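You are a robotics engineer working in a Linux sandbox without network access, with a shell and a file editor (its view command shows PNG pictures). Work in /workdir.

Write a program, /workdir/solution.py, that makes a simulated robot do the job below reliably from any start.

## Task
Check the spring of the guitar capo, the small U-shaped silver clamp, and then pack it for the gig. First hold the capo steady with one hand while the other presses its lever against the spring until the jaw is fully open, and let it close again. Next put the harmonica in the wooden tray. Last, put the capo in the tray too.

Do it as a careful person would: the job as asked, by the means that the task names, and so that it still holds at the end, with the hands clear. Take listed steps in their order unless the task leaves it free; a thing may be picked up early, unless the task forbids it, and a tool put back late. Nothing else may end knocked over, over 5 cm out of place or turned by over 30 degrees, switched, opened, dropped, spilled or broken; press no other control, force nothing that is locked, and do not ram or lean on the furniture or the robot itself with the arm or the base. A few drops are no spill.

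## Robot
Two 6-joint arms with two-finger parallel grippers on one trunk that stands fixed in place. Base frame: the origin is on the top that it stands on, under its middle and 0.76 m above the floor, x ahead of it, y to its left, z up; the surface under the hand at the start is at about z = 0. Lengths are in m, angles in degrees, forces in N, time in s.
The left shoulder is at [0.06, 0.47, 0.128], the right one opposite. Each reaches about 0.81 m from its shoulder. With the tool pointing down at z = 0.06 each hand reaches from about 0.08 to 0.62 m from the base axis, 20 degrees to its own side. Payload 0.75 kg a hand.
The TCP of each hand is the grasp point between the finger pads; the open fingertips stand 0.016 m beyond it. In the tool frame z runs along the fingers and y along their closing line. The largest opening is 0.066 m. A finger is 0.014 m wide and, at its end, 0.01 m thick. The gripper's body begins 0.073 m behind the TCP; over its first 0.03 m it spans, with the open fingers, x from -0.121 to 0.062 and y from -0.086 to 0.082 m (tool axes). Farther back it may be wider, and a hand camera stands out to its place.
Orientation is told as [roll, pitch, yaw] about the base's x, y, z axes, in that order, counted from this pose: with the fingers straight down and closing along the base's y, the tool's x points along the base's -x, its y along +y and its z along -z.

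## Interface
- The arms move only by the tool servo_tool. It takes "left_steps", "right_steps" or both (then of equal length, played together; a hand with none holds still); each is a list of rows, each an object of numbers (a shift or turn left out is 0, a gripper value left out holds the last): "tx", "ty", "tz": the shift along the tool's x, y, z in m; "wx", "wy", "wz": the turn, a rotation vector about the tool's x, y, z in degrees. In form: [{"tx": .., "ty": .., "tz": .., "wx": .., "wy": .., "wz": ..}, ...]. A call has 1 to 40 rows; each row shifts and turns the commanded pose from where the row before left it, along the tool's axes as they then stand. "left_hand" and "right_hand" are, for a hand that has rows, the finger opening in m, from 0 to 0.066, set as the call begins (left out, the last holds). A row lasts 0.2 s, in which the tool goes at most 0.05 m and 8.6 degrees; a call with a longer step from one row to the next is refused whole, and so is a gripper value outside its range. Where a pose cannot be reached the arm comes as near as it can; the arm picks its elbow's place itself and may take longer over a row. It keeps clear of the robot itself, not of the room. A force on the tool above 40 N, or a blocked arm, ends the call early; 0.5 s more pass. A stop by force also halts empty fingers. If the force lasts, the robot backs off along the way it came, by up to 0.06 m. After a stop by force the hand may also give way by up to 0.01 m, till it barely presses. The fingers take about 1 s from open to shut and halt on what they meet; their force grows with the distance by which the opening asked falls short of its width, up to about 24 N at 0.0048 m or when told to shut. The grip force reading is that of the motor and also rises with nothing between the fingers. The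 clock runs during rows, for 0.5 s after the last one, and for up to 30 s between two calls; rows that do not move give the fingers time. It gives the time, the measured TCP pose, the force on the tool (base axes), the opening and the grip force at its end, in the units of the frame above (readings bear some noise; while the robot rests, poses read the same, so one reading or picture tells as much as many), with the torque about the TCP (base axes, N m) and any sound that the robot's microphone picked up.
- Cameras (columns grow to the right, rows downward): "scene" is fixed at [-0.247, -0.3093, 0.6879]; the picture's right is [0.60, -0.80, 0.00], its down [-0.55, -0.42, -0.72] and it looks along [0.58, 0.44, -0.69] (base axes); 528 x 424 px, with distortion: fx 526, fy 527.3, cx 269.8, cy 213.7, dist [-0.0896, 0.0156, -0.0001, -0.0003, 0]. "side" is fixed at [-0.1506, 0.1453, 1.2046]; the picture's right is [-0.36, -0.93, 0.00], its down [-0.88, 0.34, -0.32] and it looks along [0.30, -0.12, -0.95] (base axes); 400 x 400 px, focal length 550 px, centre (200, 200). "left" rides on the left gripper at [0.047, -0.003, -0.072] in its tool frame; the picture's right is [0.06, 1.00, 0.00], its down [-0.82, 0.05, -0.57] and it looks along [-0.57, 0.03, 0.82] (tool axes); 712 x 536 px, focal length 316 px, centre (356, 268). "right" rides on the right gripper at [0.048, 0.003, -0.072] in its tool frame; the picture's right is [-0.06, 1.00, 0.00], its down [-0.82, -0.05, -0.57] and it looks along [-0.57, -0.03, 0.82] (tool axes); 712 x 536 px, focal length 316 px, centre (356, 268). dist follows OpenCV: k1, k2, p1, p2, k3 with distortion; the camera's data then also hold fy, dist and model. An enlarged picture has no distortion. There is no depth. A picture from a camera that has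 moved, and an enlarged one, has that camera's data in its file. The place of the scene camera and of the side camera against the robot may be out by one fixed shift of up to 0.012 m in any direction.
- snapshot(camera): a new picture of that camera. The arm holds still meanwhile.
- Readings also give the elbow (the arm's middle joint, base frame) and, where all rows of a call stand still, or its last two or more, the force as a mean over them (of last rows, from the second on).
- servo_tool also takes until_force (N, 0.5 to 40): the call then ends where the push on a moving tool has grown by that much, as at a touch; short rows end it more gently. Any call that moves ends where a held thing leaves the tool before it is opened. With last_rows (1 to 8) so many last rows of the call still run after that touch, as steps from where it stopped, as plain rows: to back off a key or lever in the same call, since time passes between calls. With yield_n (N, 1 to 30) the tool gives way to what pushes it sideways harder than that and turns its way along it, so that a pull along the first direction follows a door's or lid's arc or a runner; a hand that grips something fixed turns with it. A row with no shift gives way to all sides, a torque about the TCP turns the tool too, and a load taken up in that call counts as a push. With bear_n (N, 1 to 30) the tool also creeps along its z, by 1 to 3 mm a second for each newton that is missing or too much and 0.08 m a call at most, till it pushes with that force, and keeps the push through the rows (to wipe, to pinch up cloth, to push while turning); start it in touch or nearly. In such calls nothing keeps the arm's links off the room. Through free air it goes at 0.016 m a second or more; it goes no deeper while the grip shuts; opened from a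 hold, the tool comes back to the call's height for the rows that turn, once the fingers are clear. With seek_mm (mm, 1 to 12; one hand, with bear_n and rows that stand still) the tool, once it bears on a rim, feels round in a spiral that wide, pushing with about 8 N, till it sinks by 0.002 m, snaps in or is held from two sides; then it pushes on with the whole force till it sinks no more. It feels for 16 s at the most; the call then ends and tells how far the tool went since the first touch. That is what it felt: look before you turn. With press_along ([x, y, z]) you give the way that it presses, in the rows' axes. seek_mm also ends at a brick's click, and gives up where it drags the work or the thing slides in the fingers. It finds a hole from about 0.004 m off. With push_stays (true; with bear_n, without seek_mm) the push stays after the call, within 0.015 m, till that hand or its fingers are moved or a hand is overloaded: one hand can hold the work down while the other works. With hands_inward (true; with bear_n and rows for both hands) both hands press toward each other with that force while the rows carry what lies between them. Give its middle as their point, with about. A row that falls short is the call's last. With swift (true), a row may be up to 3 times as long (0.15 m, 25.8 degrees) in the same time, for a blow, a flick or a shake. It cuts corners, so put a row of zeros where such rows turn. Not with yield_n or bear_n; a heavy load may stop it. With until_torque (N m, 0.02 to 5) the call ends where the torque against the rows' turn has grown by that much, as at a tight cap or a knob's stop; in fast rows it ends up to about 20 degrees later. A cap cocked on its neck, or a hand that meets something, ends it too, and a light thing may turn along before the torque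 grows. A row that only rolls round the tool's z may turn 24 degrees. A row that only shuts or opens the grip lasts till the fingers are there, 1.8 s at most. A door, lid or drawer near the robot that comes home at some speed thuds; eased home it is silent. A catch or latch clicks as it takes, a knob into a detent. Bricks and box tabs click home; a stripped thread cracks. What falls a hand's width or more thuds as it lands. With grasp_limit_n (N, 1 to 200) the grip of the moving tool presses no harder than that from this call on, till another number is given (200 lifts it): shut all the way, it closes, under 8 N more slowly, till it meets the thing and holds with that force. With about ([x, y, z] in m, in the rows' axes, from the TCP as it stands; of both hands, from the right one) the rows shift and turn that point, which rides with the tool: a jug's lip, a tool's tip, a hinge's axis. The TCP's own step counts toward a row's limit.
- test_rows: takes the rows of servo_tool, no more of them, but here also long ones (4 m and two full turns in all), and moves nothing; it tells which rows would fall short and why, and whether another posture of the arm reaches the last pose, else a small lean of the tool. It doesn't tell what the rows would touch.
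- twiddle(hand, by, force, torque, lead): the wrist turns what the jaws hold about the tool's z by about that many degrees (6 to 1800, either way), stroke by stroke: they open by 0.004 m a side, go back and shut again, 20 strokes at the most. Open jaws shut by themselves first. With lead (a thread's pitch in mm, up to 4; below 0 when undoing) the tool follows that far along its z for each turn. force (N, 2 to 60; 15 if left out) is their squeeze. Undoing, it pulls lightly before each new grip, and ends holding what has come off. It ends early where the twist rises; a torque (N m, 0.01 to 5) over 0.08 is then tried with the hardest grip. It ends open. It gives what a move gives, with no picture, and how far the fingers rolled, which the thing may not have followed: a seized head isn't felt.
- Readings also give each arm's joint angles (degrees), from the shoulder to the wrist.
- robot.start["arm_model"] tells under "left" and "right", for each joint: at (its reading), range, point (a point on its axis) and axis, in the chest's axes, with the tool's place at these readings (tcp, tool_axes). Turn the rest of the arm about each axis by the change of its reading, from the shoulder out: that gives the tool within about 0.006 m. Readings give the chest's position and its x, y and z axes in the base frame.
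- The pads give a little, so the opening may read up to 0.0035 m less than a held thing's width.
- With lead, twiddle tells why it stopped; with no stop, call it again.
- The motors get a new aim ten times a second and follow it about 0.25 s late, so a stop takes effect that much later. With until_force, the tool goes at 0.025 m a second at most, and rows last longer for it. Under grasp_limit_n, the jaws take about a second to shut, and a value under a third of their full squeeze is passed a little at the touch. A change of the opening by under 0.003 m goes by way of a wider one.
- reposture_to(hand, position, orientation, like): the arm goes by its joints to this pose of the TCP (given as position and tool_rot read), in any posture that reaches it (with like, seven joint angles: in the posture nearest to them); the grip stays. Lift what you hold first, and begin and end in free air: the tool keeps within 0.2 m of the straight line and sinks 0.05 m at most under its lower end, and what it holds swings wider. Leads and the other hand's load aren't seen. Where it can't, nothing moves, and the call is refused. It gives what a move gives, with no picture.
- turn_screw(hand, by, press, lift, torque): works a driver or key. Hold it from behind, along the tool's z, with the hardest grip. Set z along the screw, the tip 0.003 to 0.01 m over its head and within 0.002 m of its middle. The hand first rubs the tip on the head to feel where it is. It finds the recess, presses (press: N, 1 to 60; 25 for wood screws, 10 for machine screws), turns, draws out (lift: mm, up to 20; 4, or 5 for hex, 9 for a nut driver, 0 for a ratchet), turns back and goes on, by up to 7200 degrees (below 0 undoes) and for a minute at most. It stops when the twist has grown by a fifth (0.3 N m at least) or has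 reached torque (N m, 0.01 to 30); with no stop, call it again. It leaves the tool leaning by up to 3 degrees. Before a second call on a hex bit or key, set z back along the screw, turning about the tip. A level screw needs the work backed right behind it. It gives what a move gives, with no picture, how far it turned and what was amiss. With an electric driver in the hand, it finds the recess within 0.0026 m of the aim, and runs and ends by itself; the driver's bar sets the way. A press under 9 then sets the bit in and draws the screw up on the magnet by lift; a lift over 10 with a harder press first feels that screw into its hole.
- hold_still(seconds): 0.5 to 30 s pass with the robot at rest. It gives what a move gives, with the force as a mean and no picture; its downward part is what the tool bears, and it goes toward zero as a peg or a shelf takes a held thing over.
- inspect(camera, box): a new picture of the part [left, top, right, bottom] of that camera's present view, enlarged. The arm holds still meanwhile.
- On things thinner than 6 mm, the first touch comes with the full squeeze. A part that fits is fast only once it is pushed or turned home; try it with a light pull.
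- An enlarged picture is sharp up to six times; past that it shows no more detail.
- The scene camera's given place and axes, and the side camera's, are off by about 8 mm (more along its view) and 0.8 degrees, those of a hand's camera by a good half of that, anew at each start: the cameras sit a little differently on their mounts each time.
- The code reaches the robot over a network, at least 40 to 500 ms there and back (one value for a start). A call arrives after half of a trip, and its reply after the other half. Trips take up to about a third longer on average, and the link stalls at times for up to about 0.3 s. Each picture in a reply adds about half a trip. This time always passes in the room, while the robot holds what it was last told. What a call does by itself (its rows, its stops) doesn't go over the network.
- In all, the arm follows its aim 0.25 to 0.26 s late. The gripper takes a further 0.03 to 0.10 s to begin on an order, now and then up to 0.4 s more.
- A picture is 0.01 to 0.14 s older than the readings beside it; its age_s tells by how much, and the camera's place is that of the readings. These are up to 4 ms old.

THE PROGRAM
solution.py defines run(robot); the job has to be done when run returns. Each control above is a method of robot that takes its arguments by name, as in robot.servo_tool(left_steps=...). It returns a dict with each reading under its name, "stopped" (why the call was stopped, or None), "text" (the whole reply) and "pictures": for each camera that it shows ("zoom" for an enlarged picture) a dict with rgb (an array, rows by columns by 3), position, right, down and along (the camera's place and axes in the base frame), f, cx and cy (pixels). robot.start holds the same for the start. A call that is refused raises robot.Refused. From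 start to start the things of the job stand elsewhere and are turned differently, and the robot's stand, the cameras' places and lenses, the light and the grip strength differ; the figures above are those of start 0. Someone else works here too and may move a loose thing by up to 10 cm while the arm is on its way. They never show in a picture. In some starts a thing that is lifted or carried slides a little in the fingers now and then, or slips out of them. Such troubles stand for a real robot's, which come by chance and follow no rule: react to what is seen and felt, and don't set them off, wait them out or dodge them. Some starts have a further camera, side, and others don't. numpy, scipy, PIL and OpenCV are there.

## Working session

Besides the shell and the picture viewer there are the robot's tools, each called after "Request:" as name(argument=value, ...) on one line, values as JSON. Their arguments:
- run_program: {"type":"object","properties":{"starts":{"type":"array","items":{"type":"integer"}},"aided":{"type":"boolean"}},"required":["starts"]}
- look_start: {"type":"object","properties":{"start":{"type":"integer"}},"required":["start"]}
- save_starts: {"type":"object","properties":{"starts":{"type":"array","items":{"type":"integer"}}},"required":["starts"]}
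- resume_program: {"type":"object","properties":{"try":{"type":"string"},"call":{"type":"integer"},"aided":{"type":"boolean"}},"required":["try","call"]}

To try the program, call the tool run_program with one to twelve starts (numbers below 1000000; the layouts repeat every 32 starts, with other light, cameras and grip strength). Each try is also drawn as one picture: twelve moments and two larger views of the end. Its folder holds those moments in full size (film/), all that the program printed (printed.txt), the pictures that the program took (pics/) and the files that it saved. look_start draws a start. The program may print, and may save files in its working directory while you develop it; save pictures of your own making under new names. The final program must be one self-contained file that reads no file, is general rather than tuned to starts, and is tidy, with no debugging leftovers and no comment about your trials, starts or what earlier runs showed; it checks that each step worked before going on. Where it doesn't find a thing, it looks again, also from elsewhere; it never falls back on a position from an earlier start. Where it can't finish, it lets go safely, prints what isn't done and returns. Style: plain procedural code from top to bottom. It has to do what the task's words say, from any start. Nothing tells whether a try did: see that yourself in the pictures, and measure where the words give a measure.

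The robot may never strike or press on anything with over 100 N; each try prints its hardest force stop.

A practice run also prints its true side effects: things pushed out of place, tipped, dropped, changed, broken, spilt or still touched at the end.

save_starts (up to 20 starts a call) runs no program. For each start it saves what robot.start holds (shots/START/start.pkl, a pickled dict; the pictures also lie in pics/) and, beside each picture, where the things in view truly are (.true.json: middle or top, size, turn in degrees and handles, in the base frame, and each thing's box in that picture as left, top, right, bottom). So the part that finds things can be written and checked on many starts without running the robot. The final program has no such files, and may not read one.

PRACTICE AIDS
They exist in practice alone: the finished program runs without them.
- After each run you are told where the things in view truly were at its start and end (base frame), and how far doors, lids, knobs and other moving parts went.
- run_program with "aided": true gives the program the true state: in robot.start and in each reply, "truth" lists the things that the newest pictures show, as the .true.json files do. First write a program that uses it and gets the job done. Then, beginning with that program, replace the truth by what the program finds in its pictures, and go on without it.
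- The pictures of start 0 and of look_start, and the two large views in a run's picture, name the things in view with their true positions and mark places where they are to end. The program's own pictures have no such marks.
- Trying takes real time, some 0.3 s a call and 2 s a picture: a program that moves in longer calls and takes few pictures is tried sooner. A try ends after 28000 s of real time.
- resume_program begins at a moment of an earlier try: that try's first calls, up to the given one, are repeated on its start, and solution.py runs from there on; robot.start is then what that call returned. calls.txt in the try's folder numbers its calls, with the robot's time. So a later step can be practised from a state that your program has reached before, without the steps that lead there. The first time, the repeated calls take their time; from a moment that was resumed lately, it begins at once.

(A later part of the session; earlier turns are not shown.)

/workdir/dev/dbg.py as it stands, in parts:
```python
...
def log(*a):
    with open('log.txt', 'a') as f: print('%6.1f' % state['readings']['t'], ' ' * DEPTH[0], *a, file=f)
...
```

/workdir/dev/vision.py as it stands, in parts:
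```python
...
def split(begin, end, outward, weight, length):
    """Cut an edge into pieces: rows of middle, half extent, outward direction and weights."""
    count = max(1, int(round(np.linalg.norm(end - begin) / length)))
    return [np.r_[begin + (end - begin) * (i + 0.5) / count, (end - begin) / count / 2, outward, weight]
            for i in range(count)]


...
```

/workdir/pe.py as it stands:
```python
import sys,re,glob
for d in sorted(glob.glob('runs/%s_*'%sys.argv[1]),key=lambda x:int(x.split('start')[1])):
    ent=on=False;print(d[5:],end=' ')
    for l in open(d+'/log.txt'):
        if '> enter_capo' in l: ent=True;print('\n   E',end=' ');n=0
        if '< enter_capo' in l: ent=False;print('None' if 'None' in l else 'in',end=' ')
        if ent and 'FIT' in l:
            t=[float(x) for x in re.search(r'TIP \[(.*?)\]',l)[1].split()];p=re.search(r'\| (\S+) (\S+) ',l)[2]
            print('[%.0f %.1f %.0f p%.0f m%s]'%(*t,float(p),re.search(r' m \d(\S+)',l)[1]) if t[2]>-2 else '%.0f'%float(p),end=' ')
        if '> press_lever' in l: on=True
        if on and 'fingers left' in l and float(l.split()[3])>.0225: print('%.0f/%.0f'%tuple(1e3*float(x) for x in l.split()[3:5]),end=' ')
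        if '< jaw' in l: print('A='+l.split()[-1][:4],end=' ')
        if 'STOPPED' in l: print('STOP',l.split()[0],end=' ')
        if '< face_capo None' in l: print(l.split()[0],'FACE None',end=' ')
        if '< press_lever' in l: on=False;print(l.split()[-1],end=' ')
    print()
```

Request:
run_program(starts=[6,31,26,27,38,63], aided=true)

```text
start 6: the program ran to its end; ended at 780 s after 248 calls; force stops 0; side effects: none; picture: runs/036_start6/film.png
truly, at the start (base frame, m): guitar capo middle [0.384, -0.078, 0.006], turned -34.0 degrees; capo jaw middle [0.376, -0.089, 0.006], turned to -0.0 degrees (shut 0.0, open 25.0); harmonica middle [0.178, 0.319, 0.011], turned -17.0 degrees; wooden tray top [0.22, 0.03, 0.006], turned 0.0 degrees; drive gain knob middle [0.216, -0.148, 0.043], turned to 135.0 degrees (shut 0.0, open 270.0); drive tone knob middle [0.216, -0.182, 0.043], turned to 135.0 degrees (shut 0.0, open 270.0); wooden tray middle [0.22, 0.03, 0.023], turned 0.0 degrees; aa battery middle [0.35, 0.0, 0.007], turned 0.0 degrees; patch lead plug middle [0.249, -0.181, 0.018], turned -90.0 degrees; drive pedal footswitch middle [0.144, -0.165, 0.046], slid to -0.0 (shut 0.0, open 0.002); drive pedal middle [0.18, -0.165, 0.018], turned -90.0 degrees; patch lead middle [0.308, -0.225, 0.011]; power strip switch middle [0.552, 0.365, 0.04], turned to 12.0 degrees (shut -12.0, open 12.0); echo time knob middle [0.216, -0.268, 0.043], turned to 135.0 degrees (shut 0.0, open 270.0); patch lead plug middle [0.249, -0.269, 0.018], turned -90.0 degrees; echo mix knob middle [0.216, -0.302, 0.043], turned to 135.0 degrees (shut 0.0, open 270.0)
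truly, at the end (base frame, m): guitar capo middle [0.268, 0.003, 0.031], turned 43.0 degrees; capo jaw middle [0.258, 0.013, 0.031], turned to -0.0 degrees (shut 0.0, open 25.0); harmonica middle [0.195, 0.027, 0.017], turned 33.0 degrees; wooden tray top [0.221, 0.029, 0.006], turned 0.0 degrees; patch lead middle [0.308, -0.225, 0.011]; patch lead plug middle [0.249, -0.269, 0.018], turned -90.0 degrees; echo time knob middle [0.216, -0.268, 0.043], turned to 135.0 degrees (shut 0.0, open 270.0); patch lead plug middle [0.249, -0.181, 0.018], turned -90.0 degrees; drive tone knob middle [0.216, -0.182, 0.043], turned to 135.0 degrees (shut 0.0, open 270.0); echo mix knob middle [0.216, -0.302, 0.043], turned to 135.0 degrees (shut 0.0, open 270.0); drive gain knob middle [0.216, -0.148, 0.043], turned to 135.0 degrees (shut 0.0, open 270.0); echo pedal middle [0.18, -0.285, 0.018], turned -90.0 degrees; pick tin middle [0.32, 0.52, 0.012], turned 0.0 degrees; guitar pick middle [0.305, 0.519, 0.005], turned 0.0 degrees; guitar pick middle [0.335, 0.521, 0.005], turned -180.0 degrees; drive pedal middle [0.18, -0.165, 0.018], turned -90.0 degrees
truly, parts that move: capo jaw turns from 0 (shut) to 25 (open) degrees: -0 at the start, -0 to 25 on the way, -0 at the end; drive gain knob turns from 0 (shut) to 270 (open) degrees: 135 at the start, 135 to 135 on the way, 135 at the end; drive tone knob turns from 0 (shut) to 270 (open) degrees: 135 at the start, 135 to 135 on the way, 135 at the end; drive pedal footswitch slides from 0 (shut) to 2 (open) mm: -0 at the start, -0 to -0 on the way, -0 at the end; power strip switch turns from -12 (shut) to 12 (open) degrees: 12 at the start, 12 to 12 on the way, 12 at the end; echo time knob turns from 0 (shut) to 270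 (open) degrees: 135 at the start, 135 to 135 on the way, 135 at the end; echo mix knob turns from 0 (shut) to 270 (open) degrees: 135 at the start, 135 to 135 on the way, 135 at the end; echo pedal footswitch slides from 0 (shut) to 2 (open) mm: -0 at the start, -0 to -0 on the way, -0 at the end
All done.

start 31: the program ran to its end; ended at 936 s after 462 calls; force stops 7, the hardest at 40 N; side effects: none; picture: runs/036_start31/film.png
truly, at the start (base frame, m): guitar capo middle [0.362, -0.129, 0.006], turned 92.0 degrees; capo jaw middle [0.377, -0.128, 0.006], turned to -0.0 degrees (shut 0.0, open 25.0); harmonica middle [0.238, 0.194, 0.011], turned 135.0 degrees; wooden tray top [0.17, 0.03, 0.006], turned 0.0 degrees; patch lead middle [0.258, -0.225, 0.011]; patch lead plug middle [0.199, -0.181, 0.018], turned -90.0 degrees; drive gain knob middle [0.166, -0.148, 0.043], turned to 135.0 degrees (shut 0.0, open 270.0); drive tone knob middle [0.166, -0.182, 0.043], turned to 135.0 degrees (shut 0.0, open 270.0); aa battery middle [0.3, 0.0, 0.007], turned 0.0 degrees; patch lead plug middle [0.199, -0.269, 0.018], turned -90.0 degrees; echo time knob middle [0.166, -0.268, 0.043], turned to 135.0 degrees (shut 0.0, open 270.0); drive pedal middle [0.13, -0.165, 0.018], turned -90.0 degrees; echo mix knob middle [0.166, -0.302, 0.043], turned to 135.0 degrees (shut 0.0, open 270.0); drive pedal footswitch middle [0.094, -0.165, 0.046], slid to -0.0 (shut 0.0, open 0.002); wooden tray middle [0.17, 0.03, 0.023], turned 0.0 degrees; echo pedal middle [0.13, -0.285, 0.018], turned -90.0 degrees
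truly, at the end (base frame, m): guitar capo middle [0.428, -0.206, 0.006], turned -82.0 degrees; capo jaw middle [0.414, -0.208, 0.006], turned to -0.0 degrees (shut 0.0, open 25.0); harmonica middle [0.238, 0.194, 0.011], turned 135.0 degrees; wooden tray top [0.17, 0.03, 0.006], turned 0.0 degrees; patch lead middle [0.258, -0.225, 0.011]; patch lead plug middle [0.199, -0.269, 0.018], turned -90.0 degrees; patch lead plug middle [0.199, -0.181, 0.018], turned -90.0 degrees; echo time knob middle [0.166, -0.268, 0.043], turned to 135.0 degrees (shut 0.0, open 270.0); echo mix knob middle [0.166, -0.302, 0.043], turned to 135.0 degrees (shut 0.0, open 270.0); drive tone knob middle [0.166, -0.182, 0.043], turned to 135.0 degrees (shut 0.0, open 270.0); pick tin middle [0.27, 0.52, 0.012], turned 0.0 degrees; drive gain knob middle [0.166, -0.148, 0.043], turned to 135.0 degrees (shut 0.0, open 270.0); guitar pick middle [0.285, 0.521, 0.005], turned -180.0 degrees; guitar pick middle [0.255, 0.519, 0.005], turned 0.0 degrees; echo pedal middle [0.13, -0.285, 0.018], turned -90.0 degrees; drive pedal middle [0.13, -0.165, 0.018], turned -90.0 degrees
truly, parts that move: capo jaw turns from 0 (shut) to 25 (open) degrees: -0 at the start, -0 to 18.5 on the way, -0 at the end; drive gain knob turns from 0 (shut) to 270 (open) degrees: 135 at the start, 135 to 135 on the way, 135 at the end; drive tone knob turns from 0 (shut) to 270 (open) degrees: 135 at the start, 135 to 135 on the way, 135 at the end; echo time knob turns from 0 (shut) to 270 (open) degrees: 135 at the start, 135 to 135 on the way, 135 at the end; echo mix knob turns from 0 (shut) to 270 (open) degrees: 135 at the start, 135 to 135 on the way, 135 at the end; drive pedal footswitch slides from 0 (shut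) to 2 (open) mm: -0 at the start, -0 to -0 on the way, -0 at the end; echo pedal footswitch slides from 0 (shut) to 2 (open) mm: -0 at the start, -0 to -0 on the way, -0 at the end; power strip switch turns from -12 (shut) to 12 (open) degrees: 12 at the start, 12 to 12 on the way, 12 at the end
Not done: check the capo's spring; put the harmonica in the tray; put the capo in the tray

start 26: the program ran to its end; ended at 478 s after 189 calls; force stops 0; side effects: none; picture: runs/036_start26/film.png
truly, at the start (base frame, m): guitar capo middle [0.355, -0.1, 0.006], turned 169.0 degrees; capo jaw middle [0.359, -0.086, 0.006], turned to -0.0 degrees (shut 0.0, open 25.0); harmonica middle [0.299, 0.302, 0.011], turned 82.0 degrees; wooden tray top [0.17, 0.03, 0.006], turned 0.0 degrees; aa battery middle [0.3, 0.0, 0.007], turned 0.0 degrees; drive gain knob middle [0.166, -0.148, 0.043], turned to 135.0 degrees (shut 0.0, open 270.0); patch lead plug middle [0.199, -0.181, 0.018], turned -90.0 degrees; patch lead middle [0.258, -0.225, 0.011]; drive tone knob middle [0.166, -0.182, 0.043], turned to 135.0 degrees (shut 0.0, open 270.0); power strip switch middle [0.502, 0.365, 0.04], turned to 12.0 degrees (shut -12.0, open 12.0); wooden tray middle [0.17, 0.03, 0.023], turned 0.0 degrees; patch lead plug middle [0.199, -0.269, 0.018], turned -90.0 degrees; drive pedal middle [0.13, -0.165, 0.018], turned -90.0 degrees; echo time knob middle [0.166, -0.268, 0.043], turned to 135.0 degrees (shut 0.0, open 270.0); drive pedal footswitch middle [0.094, -0.165, 0.046], slid to -0.0 (shut 0.0, open 0.002); echo mix knob middle [0.166, -0.302, 0.043], turned to 135.0 degrees (shut 0.0, open 270.0)
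truly, at the end (base frame, m): guitar capo middle [0.219, 0.015, 0.012], turned 0.0 degrees; capo jaw middle [0.218, 0.0, 0.012], turned to -0.0 degrees (shut 0.0, open 25.0); harmonica middle [0.143, 0.035, 0.017], turned -148.0 degrees; wooden tray top [0.17, 0.03, 0.006], turned 0.0 degrees; patch lead middle [0.258, -0.225, 0.011]; patch lead plug middle [0.199, -0.269, 0.018], turned -90.0 degrees; power strip switch middle [0.502, 0.365, 0.04], turned to 12.0 degrees (shut -12.0, open 12.0); patch lead plug middle [0.199, -0.181, 0.018], turned -90.0 degrees; echo time knob middle [0.166, -0.268, 0.043], turned to 135.0 degrees (shut 0.0, open 270.0); echo mix knob middle [0.166, -0.302, 0.043], turned to 135.0 degrees (shut 0.0, open 270.0); drive tone knob middle [0.166, -0.182, 0.043], turned to 135.0 degrees (shut 0.0, open 270.0); drive gain knob middle [0.166, -0.148, 0.043], turned to 135.0 degrees (shut 0.0, open 270.0); pick tin middle [0.27, 0.52, 0.012], turned 0.0 degrees; guitar pick middle [0.285, 0.521, 0.005], turned -180.0 degrees; guitar pick middle [0.255, 0.519, 0.005], turned 0.0 degrees; echo pedal middle [0.13, -0.285, 0.018], turned -90.0 degrees
truly, parts that move: capo jaw turns from 0 (shut) to 25 (open) degrees: -0 at the start, -0 to 25 on the way, -0 at the end; drive gain knob turns from 0 (shut) to 270 (open) degrees: 135 at the start, 135 to 135 on the way, 135 at the end; drive tone knob turns from 0 (shut) to 270 (open) degrees: 135 at the start, 135 to 135 on the way, 135 at the end; power strip switch turns from -12 (shut) to 12 (open) degrees: 12 at the start, 12 to 12 on the way, 12 at the end; echo time knob turns from 0 (shut) to 270 (open) degrees: 135 at the start, 135 to 135 on the way, 135 at the end; drive pedal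 footswitch slides from 0 (shut) to 2 (open) mm: -0 at the start, -0 to -0 on the way, -0 at the end; echo mix knob turns from 0 (shut) to 270 (open) degrees: 135 at the start, 135 to 135 on the way, 135 at the end; echo pedal footswitch slides from 0 (shut) to 2 (open) mm: -0 at the start, -0 to -0 on the way, -0 at the end
All done.

start 27: the program ran to its end; ended at 597 s after 198 calls; force stops 0; side effects: none; picture: runs/036_start27/film.png
truly, at the start (base frame, m): guitar capo middle [0.424, -0.167, 0.006], turned 146.0 degrees; capo jaw middle [0.432, -0.155, 0.006], turned to -0.0 degrees (shut 0.0, open 25.0); harmonica middle [0.259, 0.17, 0.011], turned 88.0 degrees; wooden tray top [0.22, -0.02, 0.006], turned 0.0 degrees; patch lead middle [0.308, -0.275, 0.011]; patch lead plug middle [0.249, -0.231, 0.018], turned -90.0 degrees; drive tone knob middle [0.216, -0.232, 0.043], turned to 135.0 degrees (shut 0.0, open 270.0); drive gain knob middle [0.216, -0.198, 0.043], turned to 135.0 degrees (shut 0.0, open 270.0); patch lead plug middle [0.249, -0.319, 0.018], turned -90.0 degrees; echo time knob middle [0.216, -0.318, 0.043], turned to 135.0 degrees (shut 0.0, open 270.0); aa battery middle [0.35, -0.05, 0.007], turned 0.0 degrees; wooden tray middle [0.22, -0.02, 0.023], turned 0.0 degrees; echo mix knob middle [0.216, -0.352, 0.043], turned to 135.0 degrees (shut 0.0, open 270.0); drive pedal middle [0.18, -0.215, 0.018], turned -90.0 degrees; echo pedal middle [0.18, -0.335, 0.018], turned -90.0 degrees; echo pedal footswitch middle [0.144, -0.335, 0.046], slid to -0.0 (shut 0.0, open 0.002)
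truly, at the end (base frame, m): guitar capo middle [0.422, -0.177, 0.006], turned 87.0 degrees; capo jaw middle [0.436, -0.178, 0.006], turned to -0.0 degrees (shut 0.0, open 25.0); harmonica middle [0.193, -0.02, 0.017], turned -146.0 degrees; wooden tray top [0.22, -0.02, 0.006], turned 0.0 degrees; patch lead middle [0.308, -0.275, 0.011]; patch lead plug middle [0.249, -0.231, 0.018], turned -90.0 degrees; drive tone knob middle [0.216, -0.232, 0.043], turned to 135.0 degrees (shut 0.0, open 270.0); drive gain knob middle [0.216, -0.198, 0.043], turned to 135.0 degrees (shut 0.0, open 270.0); patch lead plug middle [0.249, -0.319, 0.018], turned -90.0 degrees; echo time knob middle [0.216, -0.318, 0.043], turned to 135.0 degrees (shut 0.0, open 270.0); pick tin middle [0.32, 0.47, 0.012], turned 0.0 degrees; guitar pick middle [0.305, 0.469, 0.005], turned 0.0 degrees; guitar pick middle [0.335, 0.471, 0.005], turned -180.0 degrees; echo mix knob middle [0.216, -0.352, 0.043], turned to 135.0 degrees (shut 0.0, open 270.0); drive pedal middle [0.18, -0.215, 0.018], turned -90.0 degrees; aa battery middle [0.35, -0.05, 0.007], turned 0.0 degrees
truly, parts that move: capo jaw turns from 0 (shut) to 25 (open) degrees: -0 at the start, -0 to 25 on the way, -0 at the end; drive tone knob turns from 0 (shut) to 270 (open) degrees: 135 at the start, 135 to 135 on the way, 135 at the end; drive gain knob turns from 0 (shut) to 270 (open) degrees: 135 at the start, 135 to 135 on the way, 135 at the end; echo time knob turns from 0 (shut) to 270 (open) degrees: 135 at the start, 135 to 135 on the way, 135 at the end; echo mix knob turns from 0 (shut) to 270 (open) degrees: 135 at the start, 135 to 135 on the way, 135 at the end; echo pedal footswitch slides from 0 (shut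) to 2 (open) mm: -0 at the start, -0 to -0 on the way, -0 at the end; drive pedal footswitch slides from 0 (shut) to 2 (open) mm: -0 at the start, -0 to -0 on the way, -0 at the end; power strip switch turns from -12 (shut) to 12 (open) degrees: 12 at the start, 12 to 12 on the way, 12 at the end
Not done: put the capo in the tray

start 38: the program ran to its end; ended at 785 s after 251 calls; force stops 1, the hardest at 40 N; side effects: none; picture: runs/036_start38/film.png
truly, at the start (base frame, m): guitar capo middle [0.384, -0.078, 0.006], turned -34.0 degrees; capo jaw middle [0.376, -0.089, 0.006], turned to -0.0 degrees (shut 0.0, open 25.0); harmonica middle [0.178, 0.319, 0.011], turned -17.0 degrees; wooden tray top [0.22, 0.03, 0.006], turned 0.0 degrees; drive gain knob middle [0.216, -0.148, 0.043], turned to 135.0 degrees (shut 0.0, open 270.0); drive tone knob middle [0.216, -0.182, 0.043], turned to 135.0 degrees (shut 0.0, open 270.0); patch lead plug middle [0.249, -0.181, 0.018], turned -90.0 degrees; aa battery middle [0.35, 0.0, 0.007], turned 0.0 degrees; patch lead middle [0.308, -0.225, 0.011]; drive pedal middle [0.18, -0.165, 0.018], turned -90.0 degrees; drive pedal footswitch middle [0.144, -0.165, 0.046], slid to -0.0 (shut 0.0, open 0.002); echo time knob middle [0.216, -0.268, 0.043], turned to 135.0 degrees (shut 0.0, open 270.0); wooden tray middle [0.22, 0.03, 0.023], turned 0.0 degrees; patch lead plug middle [0.249, -0.269, 0.018], turned -90.0 degrees; echo mix knob middle [0.216, -0.302, 0.043], turned to 135.0 degrees (shut 0.0, open 270.0); echo pedal middle [0.18, -0.285, 0.018], turned -90.0 degrees
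truly, at the end (base frame, m): guitar capo middle [0.417, -0.177, 0.006], turned 83.0 degrees; capo jaw middle [0.431, -0.179, 0.006], turned to -0.0 degrees (shut 0.0, open 25.0); harmonica middle [0.176, 0.046, 0.017], turned 36.0 degrees; wooden tray top [0.206, 0.05, 0.006], turned 4.0 degrees; patch lead middle [0.308, -0.225, 0.011]; patch lead plug middle [0.249, -0.269, 0.018], turned -90.0 degrees; echo time knob middle [0.216, -0.268, 0.043], turned to 135.0 degrees (shut 0.0, open 270.0); patch lead plug middle [0.249, -0.181, 0.018], turned -90.0 degrees; drive tone knob middle [0.216, -0.182, 0.043], turned to 135.0 degrees (shut 0.0, open 270.0); echo mix knob middle [0.216, -0.302, 0.043], turned to 135.0 degrees (shut 0.0, open 270.0); drive gain knob middle [0.216, -0.148, 0.043], turned to 135.0 degrees (shut 0.0, open 270.0); pick tin middle [0.32, 0.52, 0.012], turned 0.0 degrees; guitar pick middle [0.305, 0.519, 0.005], turned 0.0 degrees; echo pedal middle [0.18, -0.285, 0.018], turned -90.0 degrees; guitar pick middle [0.335, 0.521, 0.005], turned -180.0 degrees; drive pedal middle [0.18, -0.165, 0.018], turned -90.0 degrees
truly, parts that move: capo jaw turns from 0 (shut) to 25 (open) degrees: -0 at the start, -0 to 25 on the way, -0 at the end; drive gain knob turns from 0 (shut) to 270 (open) degrees: 135 at the start, 135 to 135 on the way, 135 at the end; drive tone knob turns from 0 (shut) to 270 (open) degrees: 135 at the start, 135 to 135 on the way, 135 at the end; drive pedal footswitch slides from 0 (shut) to 2 (open) mm: -0 at the start, -0 to -0 on the way, -0 at the end; echo time knob turns from 0 (shut) to 270 (open) degrees: 135 at the start, 135 to 135 on the way, 135 at the end; echo mix knob turns from 0 (shut) to 270 (open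) degrees: 135 at the start, 135 to 135 on the way, 135 at the end; echo pedal footswitch slides from 0 (shut) to 2 (open) mm: -0 at the start, -0 to -0 on the way, -0 at the end; power strip switch turns from -12 (shut) to 12 (open) degrees: 12 at the start, 12 to 12 on the way, 12 at the end
Not done: put the capo in the tray

start 63: the program ran to its end; ended at 287 s after 97 calls; force stops 0; side effects: none; picture: runs/036_start63/film.png
truly, at the start (base frame, m): guitar capo middle [0.362, -0.129, 0.006], turned 92.0 degrees; capo jaw middle [0.377, -0.128, 0.006], turned to -0.0 degrees (shut 0.0, open 25.0); harmonica middle [0.238, 0.194, 0.011], turned 135.0 degrees; wooden tray top [0.17, 0.03, 0.006], turned 0.0 degrees; patch lead middle [0.258, -0.225, 0.011]; drive gain knob middle [0.166, -0.148, 0.043], turned to 135.0 degrees (shut 0.0, open 270.0); patch lead plug middle [0.199, -0.181, 0.018], turned -90.0 degrees; drive tone knob middle [0.166, -0.182, 0.043], turned to 135.0 degrees (shut 0.0, open 270.0); aa battery middle [0.3, 0.0, 0.007], turned 0.0 degrees; patch lead plug middle [0.199, -0.269, 0.018], turned -90.0 degrees; echo time knob middle [0.166, -0.268, 0.043], turned to 135.0 degrees (shut 0.0, open 270.0); drive pedal middle [0.13, -0.165, 0.018], turned -90.0 degrees; echo mix knob middle [0.166, -0.302, 0.043], turned to 135.0 degrees (shut 0.0, open 270.0); drive pedal footswitch middle [0.094, -0.165, 0.046], slid to -0.0 (shut 0.0, open 0.002); wooden tray middle [0.17, 0.03, 0.023], turned 0.0 degrees; echo pedal middle [0.13, -0.285, 0.018], turned -90.0 degrees
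truly, at the end (base frame, m): guitar capo middle [0.212, 0.017, 0.012], turned 2.0 degrees; capo jaw middle [0.213, 0.003, 0.012], turned to -0.0 degrees (shut 0.0, open 25.0); harmonica middle [0.141, 0.033, 0.017], turned -147.0 degrees; wooden tray top [0.17, 0.03, 0.006], turned 0.0 degrees; patch lead middle [0.258, -0.225, 0.011]; patch lead plug middle [0.199, -0.269, 0.018], turned -90.0 degrees; patch lead plug middle [0.199, -0.181, 0.018], turned -90.0 degrees; power strip switch middle [0.502, 0.365, 0.04], turned to 12.0 degrees (shut -12.0, open 12.0); echo time knob middle [0.166, -0.268, 0.043], turned to 135.0 degrees (shut 0.0, open 270.0); echo mix knob middle [0.166, -0.302, 0.043], turned to 135.0 degrees (shut 0.0, open 270.0); drive tone knob middle [0.166, -0.182, 0.043], turned to 135.0 degrees (shut 0.0, open 270.0); drive gain knob middle [0.166, -0.148, 0.043], turned to 135.0 degrees (shut 0.0, open 270.0); pick tin middle [0.27, 0.52, 0.012], turned 0.0 degrees; guitar pick middle [0.285, 0.521, 0.005], turned -180.0 degrees; guitar pick middle [0.255, 0.519, 0.005], turned 0.0 degrees; echo pedal middle [0.13, -0.285, 0.018], turned -90.0 degrees
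truly, parts that move: capo jaw turns from 0 (shut) to 25 (open) degrees: -0 at the start, -0 to 25 on the way, -0 at the end; drive gain knob turns from 0 (shut) to 270 (open) degrees: 135 at the start, 135 to 135 on the way, 135 at the end; drive tone knob turns from 0 (shut) to 270 (open) degrees: 135 at the start, 135 to 135 on the way, 135 at the end; echo time knob turns from 0 (shut) to 270 (open) degrees: 135 at the start, 135 to 135 on the way, 135 at the end; echo mix knob turns from 0 (shut) to 270 (open) degrees: 135 at the start, 135 to 135 on the way, 135 at the end; drive pedal footswitch slides from 0 (shut) to 2 (open) mm: -0 at the start, -0 to -0 on the way, -0 at the end; echo pedal footswitch slides from 0 (shut) to 2 (open) mm: -0 at the start, -0 to -0 on the way, -0 at the end; power strip switch turns from -12 (shut) to 12 (open) degrees: 12 at the start, 12 to 12 on the way, 12 at the end
All done.
```

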